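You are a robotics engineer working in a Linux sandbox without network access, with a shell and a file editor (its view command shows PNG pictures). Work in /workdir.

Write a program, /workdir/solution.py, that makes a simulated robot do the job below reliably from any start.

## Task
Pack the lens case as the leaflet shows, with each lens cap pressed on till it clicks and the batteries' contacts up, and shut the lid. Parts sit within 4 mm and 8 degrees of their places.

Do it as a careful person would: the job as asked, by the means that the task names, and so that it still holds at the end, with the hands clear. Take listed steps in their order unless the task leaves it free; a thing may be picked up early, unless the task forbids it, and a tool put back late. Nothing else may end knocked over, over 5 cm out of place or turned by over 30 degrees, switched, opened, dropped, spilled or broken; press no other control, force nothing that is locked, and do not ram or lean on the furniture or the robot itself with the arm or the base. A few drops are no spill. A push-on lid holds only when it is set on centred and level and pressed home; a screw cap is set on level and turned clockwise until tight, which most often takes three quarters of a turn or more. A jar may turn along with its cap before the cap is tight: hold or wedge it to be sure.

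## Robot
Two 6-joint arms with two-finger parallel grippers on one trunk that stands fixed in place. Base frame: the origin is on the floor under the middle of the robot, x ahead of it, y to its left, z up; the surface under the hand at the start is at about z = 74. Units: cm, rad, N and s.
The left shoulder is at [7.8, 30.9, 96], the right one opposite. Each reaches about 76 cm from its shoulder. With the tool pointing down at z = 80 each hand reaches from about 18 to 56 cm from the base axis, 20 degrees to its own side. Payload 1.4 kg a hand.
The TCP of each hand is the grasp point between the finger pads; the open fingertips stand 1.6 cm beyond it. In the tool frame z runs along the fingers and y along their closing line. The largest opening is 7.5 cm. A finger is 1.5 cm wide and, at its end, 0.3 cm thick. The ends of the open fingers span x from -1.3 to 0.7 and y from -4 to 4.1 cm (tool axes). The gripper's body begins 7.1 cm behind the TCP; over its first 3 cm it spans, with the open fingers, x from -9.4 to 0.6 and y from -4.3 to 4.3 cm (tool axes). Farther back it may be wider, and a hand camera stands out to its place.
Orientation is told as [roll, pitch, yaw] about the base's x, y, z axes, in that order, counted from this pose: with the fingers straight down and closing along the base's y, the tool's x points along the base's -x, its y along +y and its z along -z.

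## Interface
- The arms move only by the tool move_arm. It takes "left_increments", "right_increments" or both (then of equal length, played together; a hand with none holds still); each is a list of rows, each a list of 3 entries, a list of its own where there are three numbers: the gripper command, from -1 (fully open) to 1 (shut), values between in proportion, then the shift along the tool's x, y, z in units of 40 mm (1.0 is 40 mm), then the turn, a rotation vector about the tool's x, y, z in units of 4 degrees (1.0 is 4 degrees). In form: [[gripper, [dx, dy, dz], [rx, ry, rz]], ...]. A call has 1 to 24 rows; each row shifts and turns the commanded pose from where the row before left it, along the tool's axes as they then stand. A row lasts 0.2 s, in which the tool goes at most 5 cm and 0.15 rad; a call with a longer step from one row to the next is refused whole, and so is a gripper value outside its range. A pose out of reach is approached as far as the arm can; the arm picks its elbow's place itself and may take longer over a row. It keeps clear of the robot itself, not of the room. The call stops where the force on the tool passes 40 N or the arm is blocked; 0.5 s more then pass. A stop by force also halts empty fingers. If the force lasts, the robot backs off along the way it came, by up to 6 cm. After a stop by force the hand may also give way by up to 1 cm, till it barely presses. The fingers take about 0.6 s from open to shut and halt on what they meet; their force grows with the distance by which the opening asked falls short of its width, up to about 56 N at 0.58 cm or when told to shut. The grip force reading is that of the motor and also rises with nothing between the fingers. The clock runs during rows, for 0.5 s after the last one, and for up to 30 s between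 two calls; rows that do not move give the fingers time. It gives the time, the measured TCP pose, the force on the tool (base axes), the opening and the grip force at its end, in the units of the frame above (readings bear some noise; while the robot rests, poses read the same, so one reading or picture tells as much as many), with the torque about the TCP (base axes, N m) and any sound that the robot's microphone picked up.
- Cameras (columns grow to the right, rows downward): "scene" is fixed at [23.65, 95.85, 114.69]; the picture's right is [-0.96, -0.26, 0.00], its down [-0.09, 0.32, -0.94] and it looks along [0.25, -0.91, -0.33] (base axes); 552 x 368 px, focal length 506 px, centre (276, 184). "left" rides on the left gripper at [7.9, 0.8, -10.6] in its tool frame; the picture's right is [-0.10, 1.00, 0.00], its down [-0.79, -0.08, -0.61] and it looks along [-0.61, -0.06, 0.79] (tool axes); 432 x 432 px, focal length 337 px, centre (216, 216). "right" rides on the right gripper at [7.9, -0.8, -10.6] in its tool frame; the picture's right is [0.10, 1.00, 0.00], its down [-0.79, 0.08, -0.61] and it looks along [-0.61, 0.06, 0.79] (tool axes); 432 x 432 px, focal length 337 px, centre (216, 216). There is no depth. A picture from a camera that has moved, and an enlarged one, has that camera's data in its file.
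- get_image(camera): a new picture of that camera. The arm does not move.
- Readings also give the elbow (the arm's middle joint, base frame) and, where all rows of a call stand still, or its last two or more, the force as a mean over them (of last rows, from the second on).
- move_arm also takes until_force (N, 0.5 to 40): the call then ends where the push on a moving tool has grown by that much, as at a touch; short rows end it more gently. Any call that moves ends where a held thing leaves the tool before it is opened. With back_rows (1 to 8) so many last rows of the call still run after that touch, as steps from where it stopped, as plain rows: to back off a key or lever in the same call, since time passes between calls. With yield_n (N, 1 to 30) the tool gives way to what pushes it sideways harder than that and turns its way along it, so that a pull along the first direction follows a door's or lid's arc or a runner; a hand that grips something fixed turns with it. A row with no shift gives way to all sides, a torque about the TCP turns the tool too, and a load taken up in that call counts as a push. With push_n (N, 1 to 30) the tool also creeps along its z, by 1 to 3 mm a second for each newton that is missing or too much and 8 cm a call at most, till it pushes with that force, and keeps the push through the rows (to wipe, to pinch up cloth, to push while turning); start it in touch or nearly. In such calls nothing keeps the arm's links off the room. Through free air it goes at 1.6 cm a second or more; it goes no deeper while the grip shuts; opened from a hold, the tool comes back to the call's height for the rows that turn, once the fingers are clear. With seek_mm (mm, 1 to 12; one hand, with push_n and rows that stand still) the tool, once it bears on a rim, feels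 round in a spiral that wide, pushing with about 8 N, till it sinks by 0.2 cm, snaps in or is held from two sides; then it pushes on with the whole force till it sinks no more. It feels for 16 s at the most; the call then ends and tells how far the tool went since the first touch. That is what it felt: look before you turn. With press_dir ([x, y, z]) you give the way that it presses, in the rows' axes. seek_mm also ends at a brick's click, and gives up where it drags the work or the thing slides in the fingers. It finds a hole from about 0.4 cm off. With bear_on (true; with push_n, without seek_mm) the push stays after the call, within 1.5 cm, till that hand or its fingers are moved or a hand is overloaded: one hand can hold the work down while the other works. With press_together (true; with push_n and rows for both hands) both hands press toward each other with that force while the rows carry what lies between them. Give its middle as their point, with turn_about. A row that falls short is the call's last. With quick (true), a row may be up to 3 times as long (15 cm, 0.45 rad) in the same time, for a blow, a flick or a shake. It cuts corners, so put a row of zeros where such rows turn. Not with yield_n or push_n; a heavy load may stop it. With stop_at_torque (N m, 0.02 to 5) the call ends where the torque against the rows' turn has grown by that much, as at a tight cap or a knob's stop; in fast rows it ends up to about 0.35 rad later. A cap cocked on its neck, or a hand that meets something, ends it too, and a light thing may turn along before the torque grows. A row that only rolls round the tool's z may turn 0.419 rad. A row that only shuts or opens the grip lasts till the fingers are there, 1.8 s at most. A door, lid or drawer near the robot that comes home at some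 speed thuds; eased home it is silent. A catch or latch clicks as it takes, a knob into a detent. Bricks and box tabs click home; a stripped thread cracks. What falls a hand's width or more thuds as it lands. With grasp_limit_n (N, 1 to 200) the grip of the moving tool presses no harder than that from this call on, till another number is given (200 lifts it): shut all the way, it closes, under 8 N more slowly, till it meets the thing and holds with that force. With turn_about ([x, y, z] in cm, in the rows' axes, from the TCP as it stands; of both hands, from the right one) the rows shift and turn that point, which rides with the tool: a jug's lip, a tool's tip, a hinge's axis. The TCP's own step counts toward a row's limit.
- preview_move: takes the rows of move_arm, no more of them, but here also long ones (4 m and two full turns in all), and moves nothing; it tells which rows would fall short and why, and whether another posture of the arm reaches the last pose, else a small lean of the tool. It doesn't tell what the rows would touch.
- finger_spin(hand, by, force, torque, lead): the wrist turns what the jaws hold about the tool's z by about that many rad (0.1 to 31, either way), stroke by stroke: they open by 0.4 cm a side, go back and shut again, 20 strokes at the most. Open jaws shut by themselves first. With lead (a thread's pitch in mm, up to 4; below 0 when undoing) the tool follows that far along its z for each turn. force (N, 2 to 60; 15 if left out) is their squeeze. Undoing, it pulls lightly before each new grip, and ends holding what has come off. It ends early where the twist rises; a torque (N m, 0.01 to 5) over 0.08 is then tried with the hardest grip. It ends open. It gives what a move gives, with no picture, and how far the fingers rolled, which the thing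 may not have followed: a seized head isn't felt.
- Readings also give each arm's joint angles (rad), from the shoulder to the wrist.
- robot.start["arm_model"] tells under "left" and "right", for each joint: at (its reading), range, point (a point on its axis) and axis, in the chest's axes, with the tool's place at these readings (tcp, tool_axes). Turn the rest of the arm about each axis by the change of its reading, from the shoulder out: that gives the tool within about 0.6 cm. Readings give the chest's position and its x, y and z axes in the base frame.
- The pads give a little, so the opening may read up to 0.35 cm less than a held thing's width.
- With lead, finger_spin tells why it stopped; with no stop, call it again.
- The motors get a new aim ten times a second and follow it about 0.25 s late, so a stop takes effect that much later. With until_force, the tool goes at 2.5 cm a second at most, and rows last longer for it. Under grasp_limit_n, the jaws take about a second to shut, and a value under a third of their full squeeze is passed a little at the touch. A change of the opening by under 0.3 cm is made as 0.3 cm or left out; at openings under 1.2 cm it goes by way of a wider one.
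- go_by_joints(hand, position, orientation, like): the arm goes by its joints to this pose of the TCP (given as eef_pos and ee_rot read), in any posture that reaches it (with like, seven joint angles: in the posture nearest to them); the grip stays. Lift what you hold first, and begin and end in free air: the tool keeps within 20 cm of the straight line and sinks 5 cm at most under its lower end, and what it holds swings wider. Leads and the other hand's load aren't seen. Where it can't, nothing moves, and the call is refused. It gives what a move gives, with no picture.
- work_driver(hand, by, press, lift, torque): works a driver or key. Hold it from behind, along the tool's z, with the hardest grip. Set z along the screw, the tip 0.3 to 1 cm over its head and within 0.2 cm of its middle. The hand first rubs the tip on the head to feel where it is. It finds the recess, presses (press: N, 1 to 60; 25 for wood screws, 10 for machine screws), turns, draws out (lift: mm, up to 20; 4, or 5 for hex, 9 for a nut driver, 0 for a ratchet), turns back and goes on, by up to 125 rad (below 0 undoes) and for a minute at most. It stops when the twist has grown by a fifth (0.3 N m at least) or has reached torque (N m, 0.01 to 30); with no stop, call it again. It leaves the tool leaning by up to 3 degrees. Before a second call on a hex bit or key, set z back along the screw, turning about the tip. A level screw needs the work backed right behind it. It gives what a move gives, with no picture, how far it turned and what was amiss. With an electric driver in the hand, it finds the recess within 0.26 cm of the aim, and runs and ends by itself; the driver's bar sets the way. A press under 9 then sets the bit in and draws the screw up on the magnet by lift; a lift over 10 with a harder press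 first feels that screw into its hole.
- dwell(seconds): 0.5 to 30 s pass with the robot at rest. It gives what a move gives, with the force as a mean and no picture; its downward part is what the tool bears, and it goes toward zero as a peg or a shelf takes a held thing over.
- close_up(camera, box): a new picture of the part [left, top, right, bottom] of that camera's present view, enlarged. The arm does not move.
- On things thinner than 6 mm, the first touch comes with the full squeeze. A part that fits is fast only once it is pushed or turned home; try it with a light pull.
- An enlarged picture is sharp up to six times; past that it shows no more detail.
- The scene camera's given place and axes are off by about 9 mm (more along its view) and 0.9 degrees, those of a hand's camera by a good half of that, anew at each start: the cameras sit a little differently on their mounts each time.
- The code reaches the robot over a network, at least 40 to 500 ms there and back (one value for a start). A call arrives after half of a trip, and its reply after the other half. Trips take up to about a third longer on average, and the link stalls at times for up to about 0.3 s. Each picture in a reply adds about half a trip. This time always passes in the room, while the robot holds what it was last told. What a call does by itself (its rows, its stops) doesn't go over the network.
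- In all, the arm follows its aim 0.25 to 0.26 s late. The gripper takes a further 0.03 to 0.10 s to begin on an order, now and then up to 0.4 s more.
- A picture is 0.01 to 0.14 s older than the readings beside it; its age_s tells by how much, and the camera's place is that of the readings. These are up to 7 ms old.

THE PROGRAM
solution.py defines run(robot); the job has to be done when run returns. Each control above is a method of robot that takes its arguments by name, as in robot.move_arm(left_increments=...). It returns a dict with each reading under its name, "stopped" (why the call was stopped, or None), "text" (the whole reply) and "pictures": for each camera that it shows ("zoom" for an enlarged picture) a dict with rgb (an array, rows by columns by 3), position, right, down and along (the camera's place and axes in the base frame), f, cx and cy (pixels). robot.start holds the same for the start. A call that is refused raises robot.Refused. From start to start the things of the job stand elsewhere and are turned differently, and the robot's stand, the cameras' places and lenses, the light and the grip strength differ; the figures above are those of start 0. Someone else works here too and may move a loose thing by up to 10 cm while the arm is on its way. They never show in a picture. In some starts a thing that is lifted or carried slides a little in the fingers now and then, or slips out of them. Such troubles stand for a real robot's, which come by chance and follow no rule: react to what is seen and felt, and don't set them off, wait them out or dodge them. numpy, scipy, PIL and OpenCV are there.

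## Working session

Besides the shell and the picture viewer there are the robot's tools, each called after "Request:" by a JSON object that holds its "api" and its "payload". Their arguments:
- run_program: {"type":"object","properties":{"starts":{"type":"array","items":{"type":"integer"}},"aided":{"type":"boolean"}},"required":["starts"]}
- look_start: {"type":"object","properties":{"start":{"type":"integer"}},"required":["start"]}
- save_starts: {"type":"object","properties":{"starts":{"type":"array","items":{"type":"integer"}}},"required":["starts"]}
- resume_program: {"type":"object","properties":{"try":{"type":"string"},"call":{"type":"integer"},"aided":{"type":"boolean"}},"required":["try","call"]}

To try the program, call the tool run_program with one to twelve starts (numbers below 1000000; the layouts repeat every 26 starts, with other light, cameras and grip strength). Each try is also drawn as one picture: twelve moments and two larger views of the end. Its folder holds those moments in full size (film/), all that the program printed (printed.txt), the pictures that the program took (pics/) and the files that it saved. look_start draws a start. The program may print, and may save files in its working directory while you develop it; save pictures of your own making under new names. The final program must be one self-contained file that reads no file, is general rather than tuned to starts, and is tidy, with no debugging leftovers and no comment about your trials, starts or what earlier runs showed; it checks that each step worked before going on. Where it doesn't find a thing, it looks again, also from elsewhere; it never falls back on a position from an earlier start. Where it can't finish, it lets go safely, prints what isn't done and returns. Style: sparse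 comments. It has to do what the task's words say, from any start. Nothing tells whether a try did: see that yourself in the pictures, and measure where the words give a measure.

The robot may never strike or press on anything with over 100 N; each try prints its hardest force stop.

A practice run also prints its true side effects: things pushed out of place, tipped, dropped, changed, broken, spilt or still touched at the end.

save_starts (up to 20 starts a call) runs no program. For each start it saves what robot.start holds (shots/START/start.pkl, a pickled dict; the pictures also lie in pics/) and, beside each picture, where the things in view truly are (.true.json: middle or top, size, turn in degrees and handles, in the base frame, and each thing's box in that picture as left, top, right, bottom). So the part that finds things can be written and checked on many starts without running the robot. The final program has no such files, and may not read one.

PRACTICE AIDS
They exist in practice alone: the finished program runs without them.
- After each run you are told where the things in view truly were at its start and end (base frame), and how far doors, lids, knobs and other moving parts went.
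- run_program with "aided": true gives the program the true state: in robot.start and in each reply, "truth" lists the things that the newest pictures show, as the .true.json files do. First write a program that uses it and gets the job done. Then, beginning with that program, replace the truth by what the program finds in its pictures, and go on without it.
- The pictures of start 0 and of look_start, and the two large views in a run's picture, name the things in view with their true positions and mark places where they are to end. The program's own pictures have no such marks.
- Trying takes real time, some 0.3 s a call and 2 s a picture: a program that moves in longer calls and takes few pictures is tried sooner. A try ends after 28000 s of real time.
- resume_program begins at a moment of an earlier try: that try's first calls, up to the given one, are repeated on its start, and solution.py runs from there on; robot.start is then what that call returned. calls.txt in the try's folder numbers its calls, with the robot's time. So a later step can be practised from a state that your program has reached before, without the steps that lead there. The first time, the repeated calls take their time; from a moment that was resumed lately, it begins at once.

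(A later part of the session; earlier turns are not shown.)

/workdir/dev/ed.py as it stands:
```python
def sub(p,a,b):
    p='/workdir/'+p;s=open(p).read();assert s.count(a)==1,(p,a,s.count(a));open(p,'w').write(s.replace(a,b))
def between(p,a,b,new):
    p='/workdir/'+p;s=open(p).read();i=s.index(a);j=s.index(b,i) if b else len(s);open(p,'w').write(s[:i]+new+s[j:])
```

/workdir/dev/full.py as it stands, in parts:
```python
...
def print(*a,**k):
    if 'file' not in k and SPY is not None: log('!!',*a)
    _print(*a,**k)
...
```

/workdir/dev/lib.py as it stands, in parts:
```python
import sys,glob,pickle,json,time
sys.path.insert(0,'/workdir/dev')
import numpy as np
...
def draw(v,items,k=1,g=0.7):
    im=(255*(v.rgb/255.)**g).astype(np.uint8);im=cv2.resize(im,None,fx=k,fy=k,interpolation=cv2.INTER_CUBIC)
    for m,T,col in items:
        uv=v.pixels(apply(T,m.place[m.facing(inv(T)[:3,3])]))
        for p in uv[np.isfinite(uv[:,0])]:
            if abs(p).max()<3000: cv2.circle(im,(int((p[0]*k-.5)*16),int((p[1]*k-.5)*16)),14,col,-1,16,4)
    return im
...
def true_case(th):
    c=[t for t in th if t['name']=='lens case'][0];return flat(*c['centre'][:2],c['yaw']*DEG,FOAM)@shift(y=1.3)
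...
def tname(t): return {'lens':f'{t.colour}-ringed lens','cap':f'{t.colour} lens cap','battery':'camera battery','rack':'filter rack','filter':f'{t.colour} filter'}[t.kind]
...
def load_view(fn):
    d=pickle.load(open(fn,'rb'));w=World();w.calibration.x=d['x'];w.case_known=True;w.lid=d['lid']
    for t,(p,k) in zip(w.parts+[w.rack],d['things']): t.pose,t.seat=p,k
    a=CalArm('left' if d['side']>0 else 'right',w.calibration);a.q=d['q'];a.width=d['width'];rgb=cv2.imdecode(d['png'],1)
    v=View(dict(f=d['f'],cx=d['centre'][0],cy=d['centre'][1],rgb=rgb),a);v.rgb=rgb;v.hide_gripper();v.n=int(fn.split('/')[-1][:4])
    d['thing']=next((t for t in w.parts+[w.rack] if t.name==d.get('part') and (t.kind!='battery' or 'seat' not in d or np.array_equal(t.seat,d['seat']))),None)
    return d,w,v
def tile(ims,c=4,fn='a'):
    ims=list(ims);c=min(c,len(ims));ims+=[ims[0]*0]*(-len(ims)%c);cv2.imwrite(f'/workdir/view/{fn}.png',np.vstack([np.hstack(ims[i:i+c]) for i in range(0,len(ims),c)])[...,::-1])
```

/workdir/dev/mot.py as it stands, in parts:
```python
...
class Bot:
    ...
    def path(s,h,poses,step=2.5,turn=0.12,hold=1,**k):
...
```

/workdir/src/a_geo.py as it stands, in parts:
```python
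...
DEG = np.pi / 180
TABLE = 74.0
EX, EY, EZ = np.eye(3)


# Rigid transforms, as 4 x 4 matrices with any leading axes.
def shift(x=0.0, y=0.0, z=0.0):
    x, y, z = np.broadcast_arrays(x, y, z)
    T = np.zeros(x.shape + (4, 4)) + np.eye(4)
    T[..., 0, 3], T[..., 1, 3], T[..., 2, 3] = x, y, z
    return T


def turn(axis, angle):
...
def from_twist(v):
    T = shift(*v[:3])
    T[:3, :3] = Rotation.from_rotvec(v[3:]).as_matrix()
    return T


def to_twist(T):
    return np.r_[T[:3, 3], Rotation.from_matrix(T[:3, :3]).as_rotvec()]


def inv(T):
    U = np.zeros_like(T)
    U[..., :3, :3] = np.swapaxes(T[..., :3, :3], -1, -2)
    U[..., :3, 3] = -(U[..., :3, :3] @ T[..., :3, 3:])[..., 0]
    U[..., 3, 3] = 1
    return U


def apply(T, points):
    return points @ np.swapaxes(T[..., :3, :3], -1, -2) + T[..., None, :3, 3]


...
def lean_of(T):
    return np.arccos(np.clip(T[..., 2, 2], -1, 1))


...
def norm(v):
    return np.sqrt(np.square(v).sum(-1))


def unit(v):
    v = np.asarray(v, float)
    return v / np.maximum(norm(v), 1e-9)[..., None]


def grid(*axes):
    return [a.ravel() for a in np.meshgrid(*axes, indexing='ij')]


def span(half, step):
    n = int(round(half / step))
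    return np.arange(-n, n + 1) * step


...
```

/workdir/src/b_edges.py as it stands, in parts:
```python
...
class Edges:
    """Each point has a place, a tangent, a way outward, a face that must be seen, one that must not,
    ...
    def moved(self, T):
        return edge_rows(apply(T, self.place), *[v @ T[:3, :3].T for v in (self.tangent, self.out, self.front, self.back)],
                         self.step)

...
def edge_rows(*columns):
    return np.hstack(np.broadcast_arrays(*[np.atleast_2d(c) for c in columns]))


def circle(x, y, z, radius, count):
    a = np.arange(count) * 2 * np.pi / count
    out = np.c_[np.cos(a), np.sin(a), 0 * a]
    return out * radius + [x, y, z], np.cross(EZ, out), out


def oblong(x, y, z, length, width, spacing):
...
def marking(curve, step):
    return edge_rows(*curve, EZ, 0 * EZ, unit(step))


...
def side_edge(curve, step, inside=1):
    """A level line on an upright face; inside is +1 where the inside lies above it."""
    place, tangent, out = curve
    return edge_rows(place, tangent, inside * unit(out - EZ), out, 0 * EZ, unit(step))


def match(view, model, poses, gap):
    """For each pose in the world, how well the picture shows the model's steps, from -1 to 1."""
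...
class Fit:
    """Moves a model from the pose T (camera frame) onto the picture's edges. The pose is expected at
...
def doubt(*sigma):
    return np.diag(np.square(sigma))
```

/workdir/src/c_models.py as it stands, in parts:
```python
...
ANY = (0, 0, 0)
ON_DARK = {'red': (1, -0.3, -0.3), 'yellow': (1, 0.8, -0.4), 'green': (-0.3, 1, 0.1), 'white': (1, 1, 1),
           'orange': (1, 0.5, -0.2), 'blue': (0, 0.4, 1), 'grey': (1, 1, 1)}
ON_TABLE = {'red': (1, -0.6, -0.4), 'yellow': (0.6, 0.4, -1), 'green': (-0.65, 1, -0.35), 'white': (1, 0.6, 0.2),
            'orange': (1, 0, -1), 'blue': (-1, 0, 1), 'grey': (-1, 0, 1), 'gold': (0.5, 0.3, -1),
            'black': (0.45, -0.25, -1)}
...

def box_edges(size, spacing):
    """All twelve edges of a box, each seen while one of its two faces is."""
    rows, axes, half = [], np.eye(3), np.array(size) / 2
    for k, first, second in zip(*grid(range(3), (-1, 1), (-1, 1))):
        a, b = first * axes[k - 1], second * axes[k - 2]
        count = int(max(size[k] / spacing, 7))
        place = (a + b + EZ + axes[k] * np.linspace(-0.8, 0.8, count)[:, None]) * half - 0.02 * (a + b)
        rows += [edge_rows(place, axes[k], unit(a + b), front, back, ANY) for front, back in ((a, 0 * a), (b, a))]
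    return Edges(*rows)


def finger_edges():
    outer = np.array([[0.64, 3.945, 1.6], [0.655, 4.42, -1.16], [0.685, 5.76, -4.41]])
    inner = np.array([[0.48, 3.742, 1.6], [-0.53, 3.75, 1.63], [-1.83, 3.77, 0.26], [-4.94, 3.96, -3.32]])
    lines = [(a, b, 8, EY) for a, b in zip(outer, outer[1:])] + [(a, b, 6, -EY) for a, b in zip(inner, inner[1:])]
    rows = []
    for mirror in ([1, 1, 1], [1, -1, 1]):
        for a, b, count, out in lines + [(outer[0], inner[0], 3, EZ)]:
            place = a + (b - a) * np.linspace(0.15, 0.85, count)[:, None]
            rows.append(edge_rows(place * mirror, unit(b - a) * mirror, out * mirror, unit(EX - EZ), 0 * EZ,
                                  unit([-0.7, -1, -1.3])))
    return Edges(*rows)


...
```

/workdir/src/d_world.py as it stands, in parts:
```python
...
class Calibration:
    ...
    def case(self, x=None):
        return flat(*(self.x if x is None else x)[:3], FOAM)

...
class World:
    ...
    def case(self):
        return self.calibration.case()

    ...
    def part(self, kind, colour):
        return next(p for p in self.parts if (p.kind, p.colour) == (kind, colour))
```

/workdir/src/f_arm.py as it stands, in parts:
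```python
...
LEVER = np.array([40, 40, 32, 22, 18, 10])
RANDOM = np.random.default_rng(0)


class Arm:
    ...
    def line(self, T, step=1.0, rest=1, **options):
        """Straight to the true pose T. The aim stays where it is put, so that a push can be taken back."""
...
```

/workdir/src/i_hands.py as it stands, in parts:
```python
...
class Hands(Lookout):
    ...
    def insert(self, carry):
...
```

View /workdir/view/a.png

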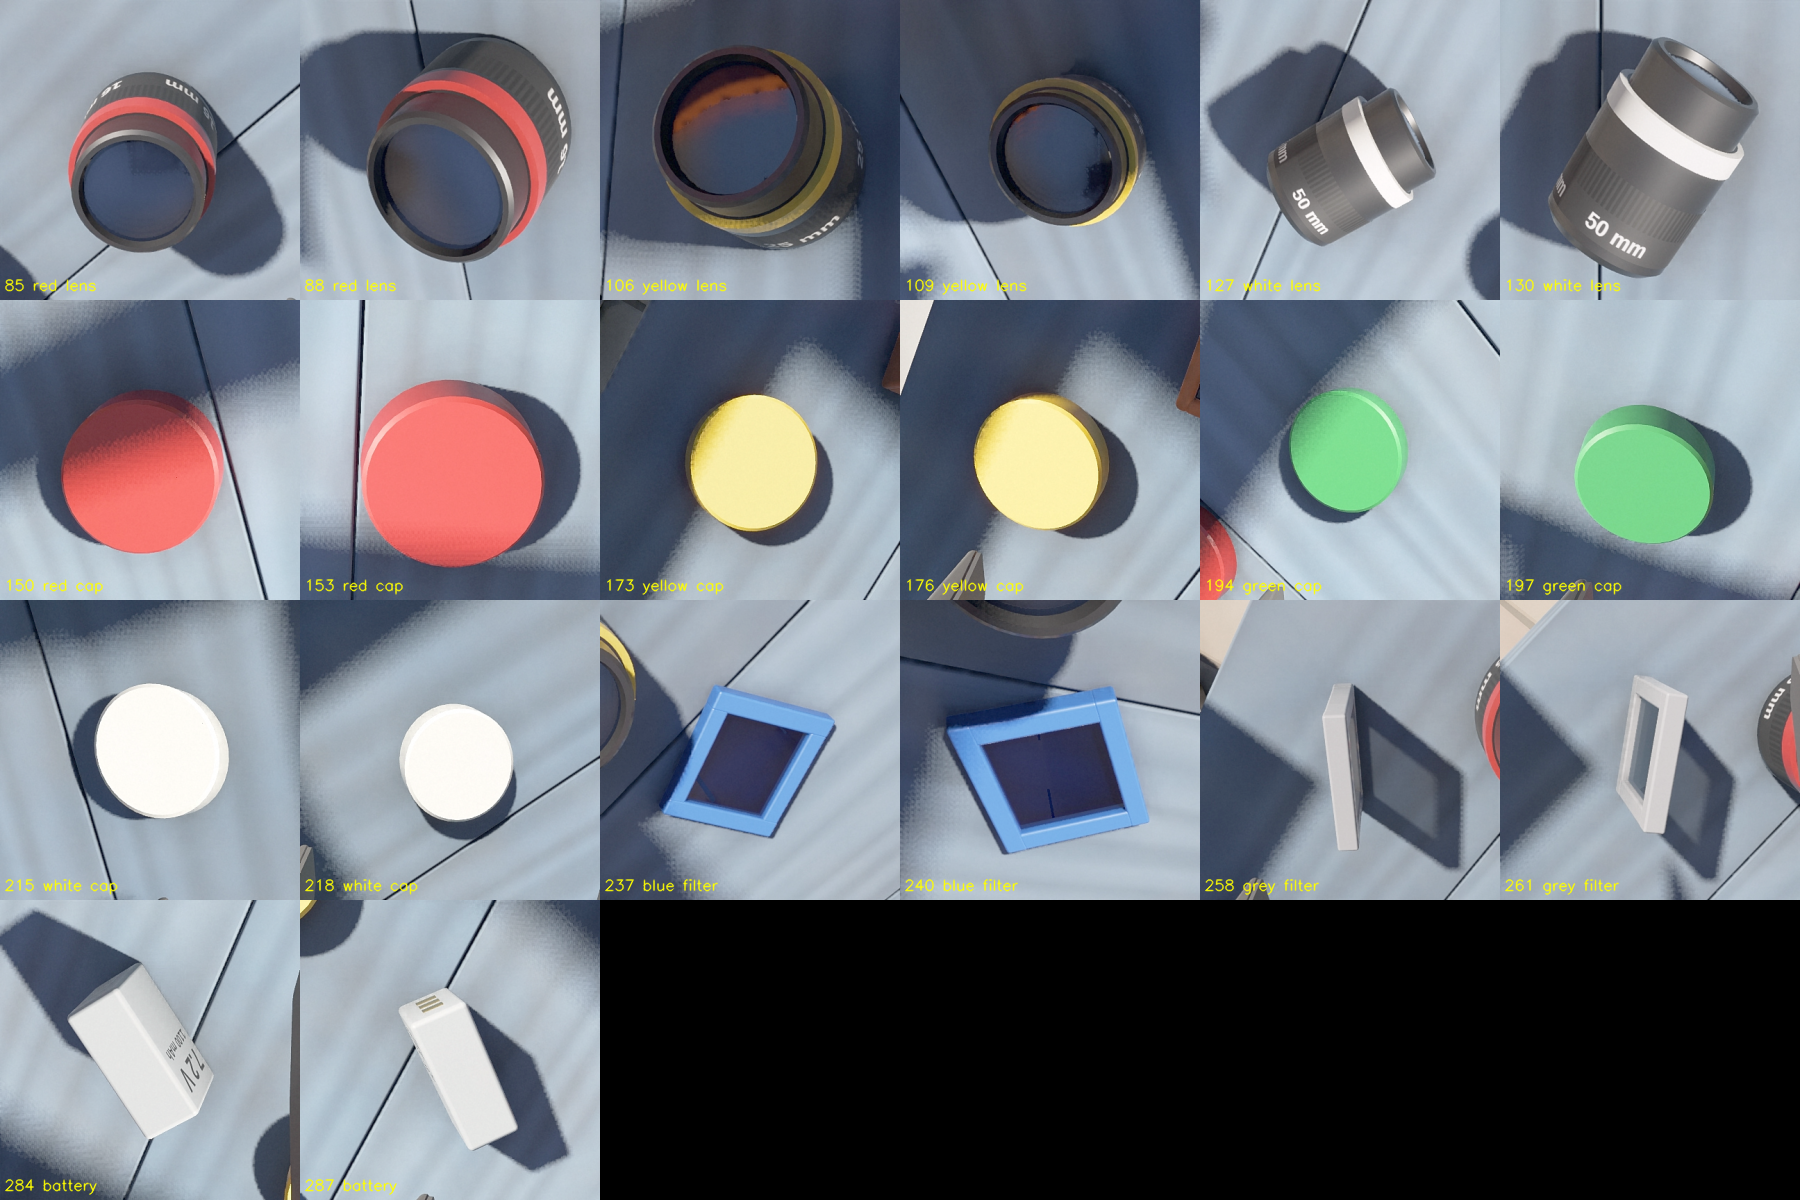

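```bash
cd /workdir; cat > /tmp/e.py <<'EOF'
import sys;sys.path.insert(0,'/workdir/dev')
from ed import *
between('src/c_models.py','def box_edges(','def finger_edges','''def box_lines(size, spacing, least=1):
    """For each of a box's twelve edges: points, their tangent, and the two faces that meet there."""
    axes, half = np.eye(3), np.array(size) / 2
    for k, first, second in zip(*grid(range(3), (-1, 1), (-1, 1))):
        a, b = first * axes[k - 1], second * axes[k - 2]
        along = np.linspace(-0.8, 0.8, int(max(size[k] / spacing, least)) + 2)[1:-1, None] if least == 1 else \\
            np.linspace(-0.8, 0.8, int(max(size[k] / spacing, least)))[:, None]
        yield (a + b + EZ + axes[k] * along) * half - 0.02 * (a + b), axes[k], a, b


def drum_lines(radius, low, high, count, bevel=0.07):
    """The same for a cylinder, whose side is taken as count flat strips."""
    place, tangent, out = circle(0, 0, 0, radius, count)
    yield place - bevel * out + (low + bevel) * EZ, tangent, out, -EZ
    yield place - bevel * out + (high - bevel) * EZ, tangent, out, EZ
    wide = np.pi / count + 0.035
    for z in np.linspace(low, high, int((high - low) * count / 20) + 3)[1:-1]:
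        yield place + z * EZ, EZ, out + wide * tangent, out - wide * tangent


def outline_edges(lines, step):
    """Edges that count where just one of their two faces is seen."""
    return [edge_rows(place, tangent, unit(a + b), *faces, unit(step))
            for place, tangent, a, b in lines for faces in ((a, b), (b, a))]


def box_edges(size, spacing):
    """All twelve edges of a box, each seen while one of its two faces is."""
    return Edges(*[edge_rows(place, tangent, unit(a + b), front, back, ANY)
                   for place, tangent, a, b in box_lines(size, spacing, 7) for front, back in ((a, 0 * a), (b, a))])


def tumbled_edges(kind, colour, size, count, step):
    """A part's outline and marks as seen from any side."""
    r, h, spacing = size[0] / 2, size[2], 14 / count
    if kind == 'lens':
        ring, neck = circle(0, 0, h - 1.28, r + 0.04, count), circle(0, 0, h - 1.25, r - 0.25, count)
        lines = list(drum_lines(r, 0.3, h - 2, count)) + list(drum_lines(r - 0.31, h - 1.1, h, count))
        middle = next(k for k, line in enumerate(lines) if k > 2 and np.ndim(line[1]) == 2)
        del lines[middle], lines[1]
        return Edges(*outline_edges(lines, step), side_edge(circle(0, 0, h - 2, r + 0.03, count), ON_DARK[colour]),
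                     *[edge_rows(place, tangent, unit(EZ - out), out, back, unit(ON_DARK[colour]))
                       for (place, tangent, out), back in ((ring, EZ), (neck, -EZ))],
                     marking(circle(0, 0, h, r - 0.68, count // 2), ANY))
    if kind == 'cap':
        return Edges(*outline_edges(drum_lines(r, 0, h, count, 0.04), step),
                     edge_rows(*circle(0, 0, 0, r - 0.3, count // 2), -EZ, 0 * EZ, ANY))
    if kind == 'filter':
        window = Edges(marking(oblong(0, 0, 0.4, 3.6, 3.6, spacing), -np.array(ON_DARK[colour])))
        marks = [window.moved(shift(z=2.5) @ turn(1, angle)) for angle in (np.pi / 2, -np.pi / 2)]
    else:
        marks = [marking(oblong(x, 0, 5.22, 0.4, 0.81, 1.5 * spacing), ON_TABLE['gold']) for x in (-0.81, 0, 0.81)]
    return Edges(*outline_edges(box_lines(size, spacing), step), *marks)


''')
EOF
python /tmp/e.py; cat > dev/t.py <<'EOF'
from lib import *
ims=[]
fs=[f for f in sorted(glob.glob('/workdir/runs/036_start17/views/*fallzoom*')) if int(f.split('/')[-1][:4]) in (88,106,127,130,153,237,240,284,287,261)]
def orient(part):
    yaw,lean,spin=grid(np.arange(24)*15*DEG,np.arange(9 if part.kind=='lens' else 5)*22.5*DEG,np.arange(6 if part.period else 1)*30*DEG)
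    return turn(2,yaw)@turn(1,lean)@turn(2,spin)
for fn in fs:
    d,w,v=load_view(fn);p=d['thing'];t=min(d['known'][tname(p)],key=lambda x:norm(np.subtract(x['centre'],d['at'])))
    G=w.case@inv(true_case([x for l in d['known'].values() for x in l]));c=apply(G,np.array([t['centre']]))[0]
    step=ON_TABLE[{'lens':'black','battery':'white'}.get(p.kind,p.colour)] if p.colour!='grey' else ON_TABLE['white']
    rough,fine=tumbled_edges(p.kind,p.colour,p.size,12,step),tumbled_edges(p.kind,p.colour,p.size,48,ANY)
    P=(shift(*c)@shift(*grid(span(0.6,0.3),span(0.6,0.3)))[:,None]@orient(p)@shift(z=-p.size[2]/2)).reshape(-1,4,4)
    t0=time.time();s=match(v,rough,P,0.35);T=P[s.argmax()];t1=time.time()-t0
    f=Fit(v,fine,inv(v.pose)@T,(0.6,0.4,0.25,0.15,0.08),doubt(.7,.7,.7,.25,.25,.25 if p.period else 0.001))
    print(v.n,p.name,len(rough.rows),len(fine.rows),'%.2f %.2fs sup %.2f n%d'%(s.max(),t1,f.support,f.count),(f.world@[0,0,p.size[2]/2,1])[:3]-c,round(lean_of(f.world)/DEG),t['tilt'])
    ims.append(draw(v,[(fine,f.pose,(255,0,255))]))
tile(ims,4)
EOF
cd dev; python t.py
```

```text
88 red lens 162 1320 0.99 0.06s sup 0.85 n99 [-0.208  0.165  0.124] 2 0
106 yellow lens 162 1320 0.93 0.05s sup 0.85 n92 [-0.021 -0.42  -0.676] 1 0
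127 white lens 186 1512 0.90 0.05s sup 0.98 n85 [-0.344  0.296  0.144] 92 90
130 white lens 186 1512 0.91 0.05s sup 0.95 n131 [-0.409  0.149  0.678] 90 90
153 red cap 78 600 0.95 0.02s sup 0.54 n27 [ 0.273 -0.399 -0.09 ] 63 0
237 blue filter 96 384 1.00 0.08s sup 0.55 n61 [ 0.651 -0.163 -0.886] 66 90
240 blue filter 96 384 1.00 0.07s sup 0.79 n95 [-0.048  0.386 -0.107] 90 90
261 grey filter 96 384 0.80 0.07s sup 0.50 n18 [0.174 0.506 0.502] 21 90
284 battery 76 314 0.88 0.06s sup 0.73 n54 [ 0.159 -0.004  0.801] 83 90
287 battery 76 314 0.88 0.06s sup 0.92 n68 [ 0.312 -0.135 -0.318] 88 90
```

View /workdir/view/a.png

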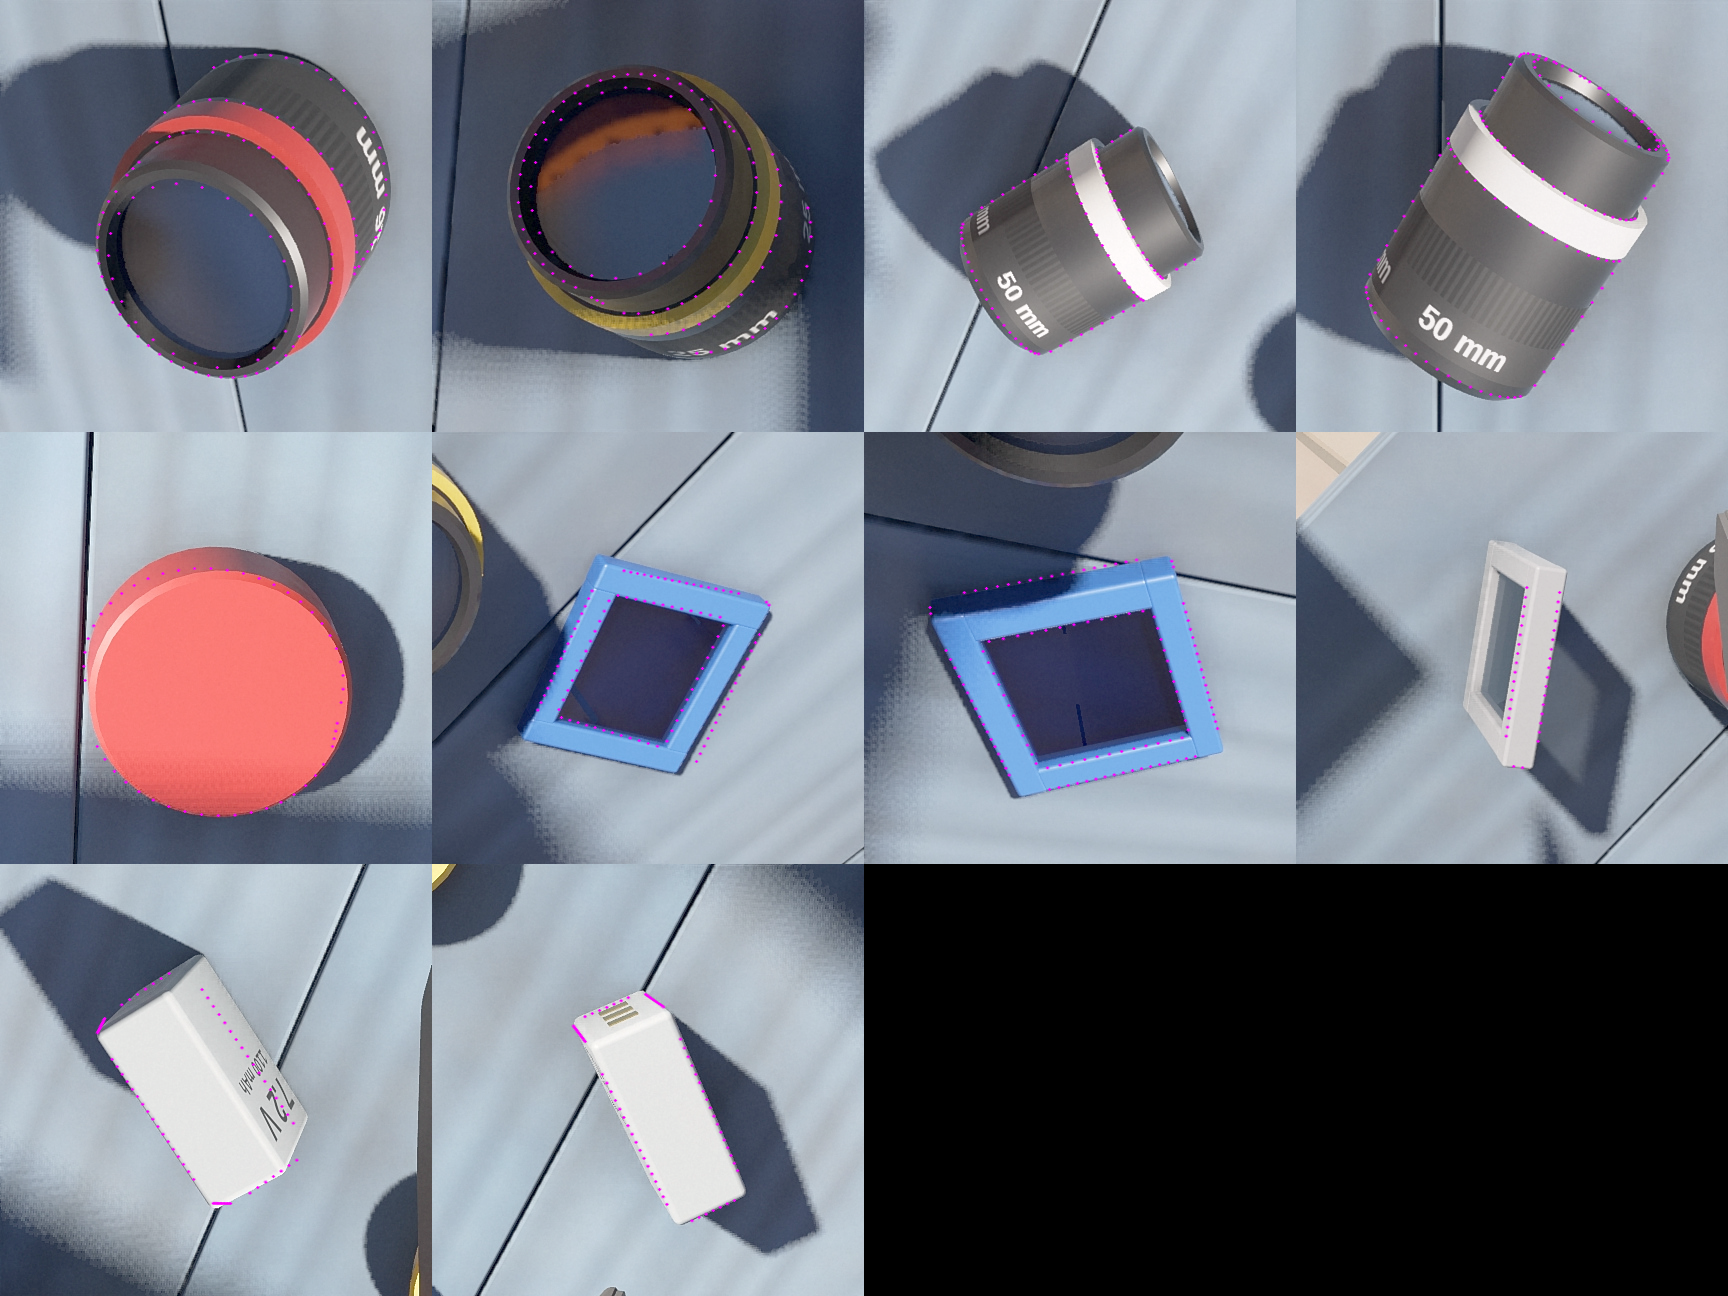

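```bash
cd /workdir; cat > /tmp/e.py <<'EOF'
import sys;sys.path.insert(0,'/workdir/dev')
from ed import *
sub('src/a_geo.py',"""    T = shift(*v[:3])
    T[:3, :3] = Rotation.from_rotvec(v[3:]).as_matrix()
""","""    T = shift(*v.T[:3])
    T[..., :3, :3] = Rotation.from_rotvec(v[..., 3:]).as_matrix()
""")
sub('src/a_geo.py',"EX, EY, EZ = np.eye(3)\n","EX, EY, EZ = np.eye(3)\nRANDOM = np.random.default_rng(0)\n")
sub('src/f_arm.py',"RANDOM = np.random.default_rng(0)\n","")
between('src/c_models.py','def box_lines(','def finger_edges','''def box_lines(size, spacing, least=3):
    """For each of a box's twelve edges: points, their tangent, and the two faces that meet there."""
    axes, half = np.eye(3), np.array(size) / 2
    for k, first, second in zip(*grid(range(3), (-1, 1), (-1, 1))):
        a, b = first * axes[k - 1], second * axes[k - 2]
        along = np.linspace(-0.8, 0.8, int(max(size[k] / spacing, least)))[:, None]
        yield (a + b + EZ + axes[k] * along) * half - 0.02 * (a + b), axes[k], a, b


def drum_lines(radius, heights, end, count):
    """The same for a cylinder's rim at one end, and for its side taken as count flat strips."""
    place, tangent, out = circle(0, 0, 0, radius, count)
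    wide = (np.pi / count + 0.02) * tangent
    return [(place - 0.05 * out + end * EZ, tangent, out, np.sign(end - heights[0]) * EZ)] \\
        + [(place + z * EZ, EZ, out + wide, out - wide) for z in heights]


def outline_edges(lines, step):
    """Edges that count where just one of their two faces is seen."""
    return [edge_rows(place, tangent, unit(a + b), *faces[::order], unit(step)) for place, tangent, a, b in lines
            for faces in [(a - 0.1 * b, b - 0.1 * a)] for order in (1, -1)]


def box_edges(size, spacing):
    """All twelve edges of a box, each seen while one of its two faces is."""
    return Edges(*[edge_rows(place, tangent, unit(a + b), front, back, ANY)
                   for place, tangent, a, b in box_lines(size, spacing, 7) for front, back in ((a, 0 * a), (b, a))])


def tumbled_edges(kind, colour, size, count, step):
    """A part's outline and marks as seen from any side."""
    r, h, spacing = size[0] / 2, size[2], 18 / count
    if kind == 'lens':
        lines = drum_lines(r, np.arange(0.7, h - 2, 2 * spacing), 0.3, count) + drum_lines(r - 0.31, [h - 0.6], h - 0.05, count)
        marks = [side_edge(circle(0, 0, h - 2, r + 0.03, count), ON_DARK[colour]), marking(circle(0, 0, h, r - 0.68, count // 2), ANY)]
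        for radius, back in ((r + 0.04, EZ), (r - 0.25, -EZ)):
            place, tangent, out = circle(0, 0, h - 1.27, radius, count)
            marks.append(edge_rows(place, tangent, unit(EZ - 0.3 * out), out, back, unit(ON_DARK[colour])))
    elif kind == 'cap':
        lines = drum_lines(r, [0.45], 0.03, count) + drum_lines(r, [0.95], h - 0.05, count)
        marks = [edge_rows(*circle(0, 0, 0, r - 0.3, count // 2), -EZ, 0 * EZ, ANY)]
    elif kind == 'filter':
        lines, window = box_lines(size, spacing), Edges(marking(oblong(0, 0, 0.2, 3.5, 3.5, spacing), -np.array(ON_DARK[colour])))
        marks = [window.moved(shift(z=h / 2) @ turn(1, angle)) for angle in (np.pi / 2, -np.pi / 2)]
    else:
        lines = box_lines(size, spacing)
        marks = [marking(oblong(x, 0, 5.22, 0.4, 0.81, spacing), ON_TABLE['gold']) for x in (-0.81, 0, 0.81)][::1 if count > 12 else 3]
    return Edges(*outline_edges(lines, step), *marks)


''')
EOF
python /tmp/e.py; cat > dev/t.py <<'EOF'
from lib import *
ims=[]
fs=sorted(glob.glob('/workdir/runs/036_start17/views/*fallzoom*'))
def orient(part):
    yaw,lean,spin=grid(np.arange(24)*15*DEG,np.arange(9)*22.5*DEG,np.arange(6 if part.period else 1)*30*DEG)
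    return turn(2,yaw)@turn(1,lean)@turn(2,spin)
def climb(view,model,poses,centre,steps):
    for move,swing,gap in steps:
        tw=RANDOM.normal(size=(80,6))*np.repeat([move,swing],3)*np.linspace(0,1.5,80)[:,None]
        trials=poses[:,None]@centre@from_twist(tw)@inv(centre)
        sc=match(view,model,trials.reshape(-1,4,4),gap).reshape(len(poses),-1)
        poses=trials[np.arange(len(poses)),sc.argmax(1)]
    return poses,sc.max(1)
for fa,fb in zip(fs[::2],fs[1::2]):
    d,w,v=load_view(fa);_,_,v2=load_view(fb);p=d['thing'];t=min(d['known'][tname(p)],key=lambda x:norm(np.subtract(x['centre'],d['at'])))
    G=w.case@inv(true_case([x for l in d['known'].values() for x in l]));c=apply(G,np.array([t['centre']]))[0]
    step=ON_TABLE[{'lens':'black','battery':'white'}.get(p.kind,p.colour)] if p.colour!='grey' else ON_TABLE['white']
    rough,mid,fine=[tumbled_edges(p.kind,p.colour,p.size,n,step) for n in (12,24,48)];C=shift(z=p.size[2]/2)
    t0=time.time()
    P=(shift(*c)@shift(*grid(span(0.9,0.3),span(0.9,0.3)))[:,None]@orient(p)@inv(C))
    s=match(v,rough,P.reshape(-1,4,4),0.35).reshape(P.shape[:2]);P,s=P[s.argmax(0),np.arange(s.shape[1])],s.max(0)
    keep=[]
    for k in np.argsort(-s):
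        if all(norm(to_twist(inv(P[k])@P[j])[3:])>0.5 if p.period else P[k][:3,2]@P[j][:3,2]<np.cos(0.4) for j in keep): keep.append(k)
        if len(keep)==24: break
    P,s=climb(v,mid,P[keep],C,[(0.25,0.12,0.25),(0.2,0.08,0.15),(0.15,0.06,0.12),(0.1,0.04,0.08),(0.07,0.03,0.06),(0.05,0.02,0.05)])
    P2,s2=climb(v2,mid,P,C,[(0.5,0,0.3),(0.25,0.01,0.15),(0.12,0.01,0.1),(0.08,0.01,0.06),(0.05,0.01,0.05)])
    o=np.argsort(-s-s2);T=P2[o[0]]
    f=Fit(v2,fine,inv(v2.pose)@T,(0.15,0.08),doubt(.3,.3,.3,.05,.05,.05 if p.period else 0.001))
    print(v.n,p.name,len(rough.rows),len(fine.rows),'%.1fs sup %.2f n%d'%(time.time()-t0,f.support,f.count),(f.world@C)[:3,3]-c,round(lean_of(f.world)/DEG),t['tilt'],[(round(lean_of(P2[k])/DEG),round(s[k],2),round(s2[k],2)) for k in o[:4]])
    ims.append(draw(v2,[(fine,f.pose,(255,0,255))]))
tile([cv2.resize(i,(320,320),interpolation=cv2.INTER_AREA) for i in ims],5)
EOF
cd dev; python t.py | sed 's/np.float64//g'
```

```text
85 red lens 138 744 0.5s sup 0.57 n46 [0.077 0.65  0.288] 33 0 [(33, (0.43), (0.58)), (5, (0.5), (0.48)), (34, (0.5), (0.47)), (37, (0.46), (0.43))]
106 yellow lens 138 840 0.4s sup 0.89 n87 [-0.482 -0.194  0.369] 2 0 [(2, (0.78), (0.82)), (32, (0.51), (0.41)), (45, (0.43), (0.48)), (162, (0.47), (0.4))]
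127 white lens 162 936 0.5s sup 0.90 n114 [-0.312  0.183  0.271] 90 90 [(89, (0.75), (0.75)), (89, (0.68), (0.71)), (98, (0.37), (0.51)), (103, (0.42), (0.36))]
150 red cap 102 408 0.3s sup 0.73 n38 [ 0.286 -0.098  0.353] 31 0 [(31, (0.88), (0.86)), (19, (0.77), (0.92)), (29, (0.93), (0.73)), (38, (0.92), (0.71))]
173 yellow cap 102 408 0.3s sup 0.94 n45 [-0.083  0.109  0.35 ] 18 0 [(18, (0.89), (0.93)), (28, (0.88), (0.89)), (19, (0.93), (0.7)), (20, (0.9), (0.66))]
194 green cap 102 408 0.3s sup 0.92 n49 [ 0.107 -0.107  0.174] 5 0 [(11, (0.92), (0.8)), (43, (0.87), (0.72)), (42, (0.87), (0.72)), (9, (0.91), (0.64))]
215 white cap 102 408 0.3s sup 0.81 n42 [ 0.246 -0.065  0.01 ] 20 0 [(22, (0.88), (0.91)), (10, (0.94), (0.84)), (48, (0.87), (0.92)), (27, (0.95), (0.83))]
237 blue filter 88 304 0.5s sup 1.00 n94 [-0.14   0.356  0.073] 92 90 [(90, (0.99), (1.0)), (93, (0.99), (0.97)), (92, (0.99), (0.92)), (92, (0.96), (0.86))]
258 grey filter 88 304 0.5s sup 0.88 n83 [-0.164  0.007 -0.369] 90 90 [(90, (0.85), (0.85)), (179, (0.76), (0.87)), (1, (0.78), (0.84)), (1, (0.8), (0.75))]
284 battery 76 242 0.4s sup 0.91 n75 [ 0.282 -0.114 -0.26 ] 90 90 [(91, (0.9), (0.85)), (88, (0.64), (0.52)), (104, (0.46), (0.66)), (153, (0.66), (0.45))]
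```

```bash
cd /workdir; cat > /tmp/e.py <<'EOF'
import sys;sys.path.insert(0,'/workdir/dev')
from ed import *
between('src/c_models.py',"    if kind == 'lens':\n        lines = drum","    elif kind == 'filter':\n        lines, window","""    if kind == 'lens':
        lines = drum_lines(r, np.arange(0.7, h - 2, 2 * spacing), 0.3, count)
        marks = outline_edges(drum_lines(r - 0.31, [h - 0.6], h - 0.05, count), ANY)
        marks += [side_edge(circle(0, 0, h - 2, r + 0.03, count), ON_DARK[colour]), marking(circle(0, 0, h, r - 0.68, count // 2), ANY)]
        for radius, back in ((r + 0.04, EZ), (r - 0.25, -EZ)):
            place, tangent, out = circle(0, 0, h - 1.27, radius, count)
            marks.append(edge_rows(place, tangent, unit(EZ - 0.3 * out), out, back, unit(ON_DARK[colour])))
    elif kind == 'cap':
        lines = drum_lines(r, [0.45], 0.03, count) + drum_lines(r, [0.95], h - 0.05, count)
        place, tangent, out = circle(0, 0, h - 0.1, r - 0.04, count // 2)
        marks = [edge_rows(*circle(0, 0, 0, r - 0.3, count), -EZ, 0 * EZ, ANY), edge_rows(place, tangent, unit(out - EZ), out, -EZ, ANY)]
""")
EOF
python /tmp/e.py; cat > dev/t.py <<'EOF'
from lib import *
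ims=[]
fs=sorted(glob.glob('/workdir/runs/036_start17/views/*fallzoom*'))
def orient(part):
    yaw,lean,spin=grid(np.arange(24)*15*DEG,np.arange(9)*22.5*DEG,np.arange(6 if part.period else 1)*30*DEG)
    return turn(2,yaw)@turn(1,lean)@turn(2,spin)
def square(P): return np.abs(P[:,2,:3]).max(1)>0.999
def climb(view,model,poses,centre,steps):
    for move,swing,gap in steps:
        tw=RANDOM.normal(size=(80,6))*np.repeat([move,swing],3)*np.linspace(0,1.5,80)[:,None]
        M=np.where(square(poses)[:,None,None,None],from_twist(tw*[1,1,1,0,0,1]),from_twist(tw))
        c=shift(*(poses@centre)[:,:3,3].T)[:,None]
        trials=c@M@inv(c)@poses[:,None]
        sc=match(view,model,trials.reshape(-1,4,4),gap).reshape(len(poses),-1)
        poses=trials[np.arange(len(poses)),sc.argmax(1)]
    return poses,sc.max(1)
for fa,fb in zip(fs[::2],fs[1::2]):
    d,w,v=load_view(fa);_,_,v2=load_view(fb);p=d['thing'];t=min(d['known'][tname(p)],key=lambda x:norm(np.subtract(x['centre'],d['at'])))
    G=w.case@inv(true_case([x for l in d['known'].values() for x in l]));c=apply(G,np.array([t['centre']]))[0]
    step=ON_TABLE[{'lens':'black','battery':'white'}.get(p.kind,p.colour)] if p.colour!='grey' else ON_TABLE['white']
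    rough,mid,fine=[tumbled_edges(p.kind,p.colour,p.size,n,step) for n in (12,24,48)];C=shift(z=p.size[2]/2)
    t0=time.time()
    P=(shift(*c)@shift(*grid(span(0.9,0.3),span(0.9,0.3)))[:,None]@orient(p)@inv(C))
    s=match(v,rough,P.reshape(-1,4,4),0.35).reshape(P.shape[:2]);P,s=P[s.argmax(0),np.arange(s.shape[1])],s.max(0)
    keep=[];sq=square(P)
    for k in np.argsort(-s-0.3*sq):
        if all(sq[j]!=sq[k] or (norm(to_twist(inv(P[k])@P[j])[3:])>0.5 if p.period else P[k][:3,2]@P[j][:3,2]<np.cos(0.4)) for j in keep): keep.append(k)
        if len(keep)==36: break
    P,s=climb(v,mid,P[keep],C,[(0.25,0.12,0.25),(0.2,0.08,0.15),(0.15,0.06,0.12),(0.1,0.04,0.08),(0.07,0.03,0.06),(0.05,0.02,0.05)])
    P2,s2=climb(v2,mid,P,C,[(0.5,0,0.3),(0.25,0.01,0.15),(0.12,0.01,0.1),(0.08,0.01,0.06),(0.05,0.01,0.05)])
    o=np.argsort(-s-s2-0.1*square(P2));T=P2[o[0]]
    f=Fit(v2,fine,inv(v2.pose)@T,(0.15,0.08),doubt(.3,.3,.3,.02,.02,.02 if p.period else 0.001))
    print(v.n,p.name,'%.1fs sup %.2f n%d'%(time.time()-t0,f.support,f.count),(f.world@C)[:3,3]-c,round(lean_of(f.world)/DEG),t['tilt'],[(round(lean_of(P2[k])/DEG),round(s[k],2),round(s2[k],2)) for k in o[:3]],[round(s[k]+s2[k],2) for k in o if P2[k][:3,2]@T[:3,2]<-0.9][:1])
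    ims.append(draw(v2,[(fine,f.pose,(255,0,255))]))
tile([cv2.resize(i,(320,320),interpolation=cv2.INTER_AREA) for i in ims],5)
EOF
cd dev; python t.py | sed 's/np.float64//g'
```

```text
85 red lens 0.8s sup 0.88 n100 [-0.219  0.218  0.065] 0 0 [(0, (0.73), (0.79)), (2, (0.8), (0.71)), (3, (0.77), (0.7))] [(0.81)]
106 yellow lens 0.7s sup 0.87 n85 [-0.5   -0.187  0.317] 1 0 [(0, (0.79), (0.77)), (3, (0.74), (0.74)), (7, (0.63), (0.66))] [(1.12)]
127 white lens 0.8s sup 0.91 n116 [-0.302  0.192  0.24 ] 90 90 [(90, (0.72), (0.71)), (93, (0.6), (0.63)), (105, (0.41), (0.39))] [(0.8)]
150 red cap 0.5s sup 0.95 n59 [ 0.287 -0.045  0.53 ] 0 0 [(0, (0.88), (0.89)), (23, (0.78), (0.74)), (32, (0.79), (0.62))] [(1.21)]
173 yellow cap 0.5s sup 0.93 n56 [-0.117 -0.049  0.213] 0 0 [(0, (0.82), (0.88)), (6, (0.85), (0.82)), (19, (0.85), (0.74))] [(1.42)]
194 green cap 0.5s sup 0.92 n56 [ 0.107 -0.087  0.223] 0 0 [(0, (0.88), (0.83)), (2, (0.86), (0.82)), (35, (0.78), (0.68))] [(1.18)]
215 white cap 0.5s sup 0.94 n58 [-0.018 -0.136  0.122] 0 0 [(0, (0.86), (0.86)), (22, (0.88), (0.88)), (4, (0.88), (0.88))] [(1.17)]
237 blue filter 0.7s sup 0.99 n93 [-0.097  0.372  0.013] 90 90 [(90, (0.99), (1.0)), (90, (0.99), (0.99)), (90, (0.99), (0.99))] [(1.98)]
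258 grey filter 1.0s sup 0.88 n84 [-0.167  0.006 -0.37 ] 0 90 [(0, (0.87), (0.84)), (0, (0.87), (0.84)), (90, (0.79), (0.83))] [(1.48)]
284 battery 0.9s sup 0.98 n85 [ 0.302 -0.121 -0.36 ] 90 90 [(90, (0.86), (0.9)), (90, (0.67), (0.89)), (153, (0.72), (0.43))] [(1.57)]
```

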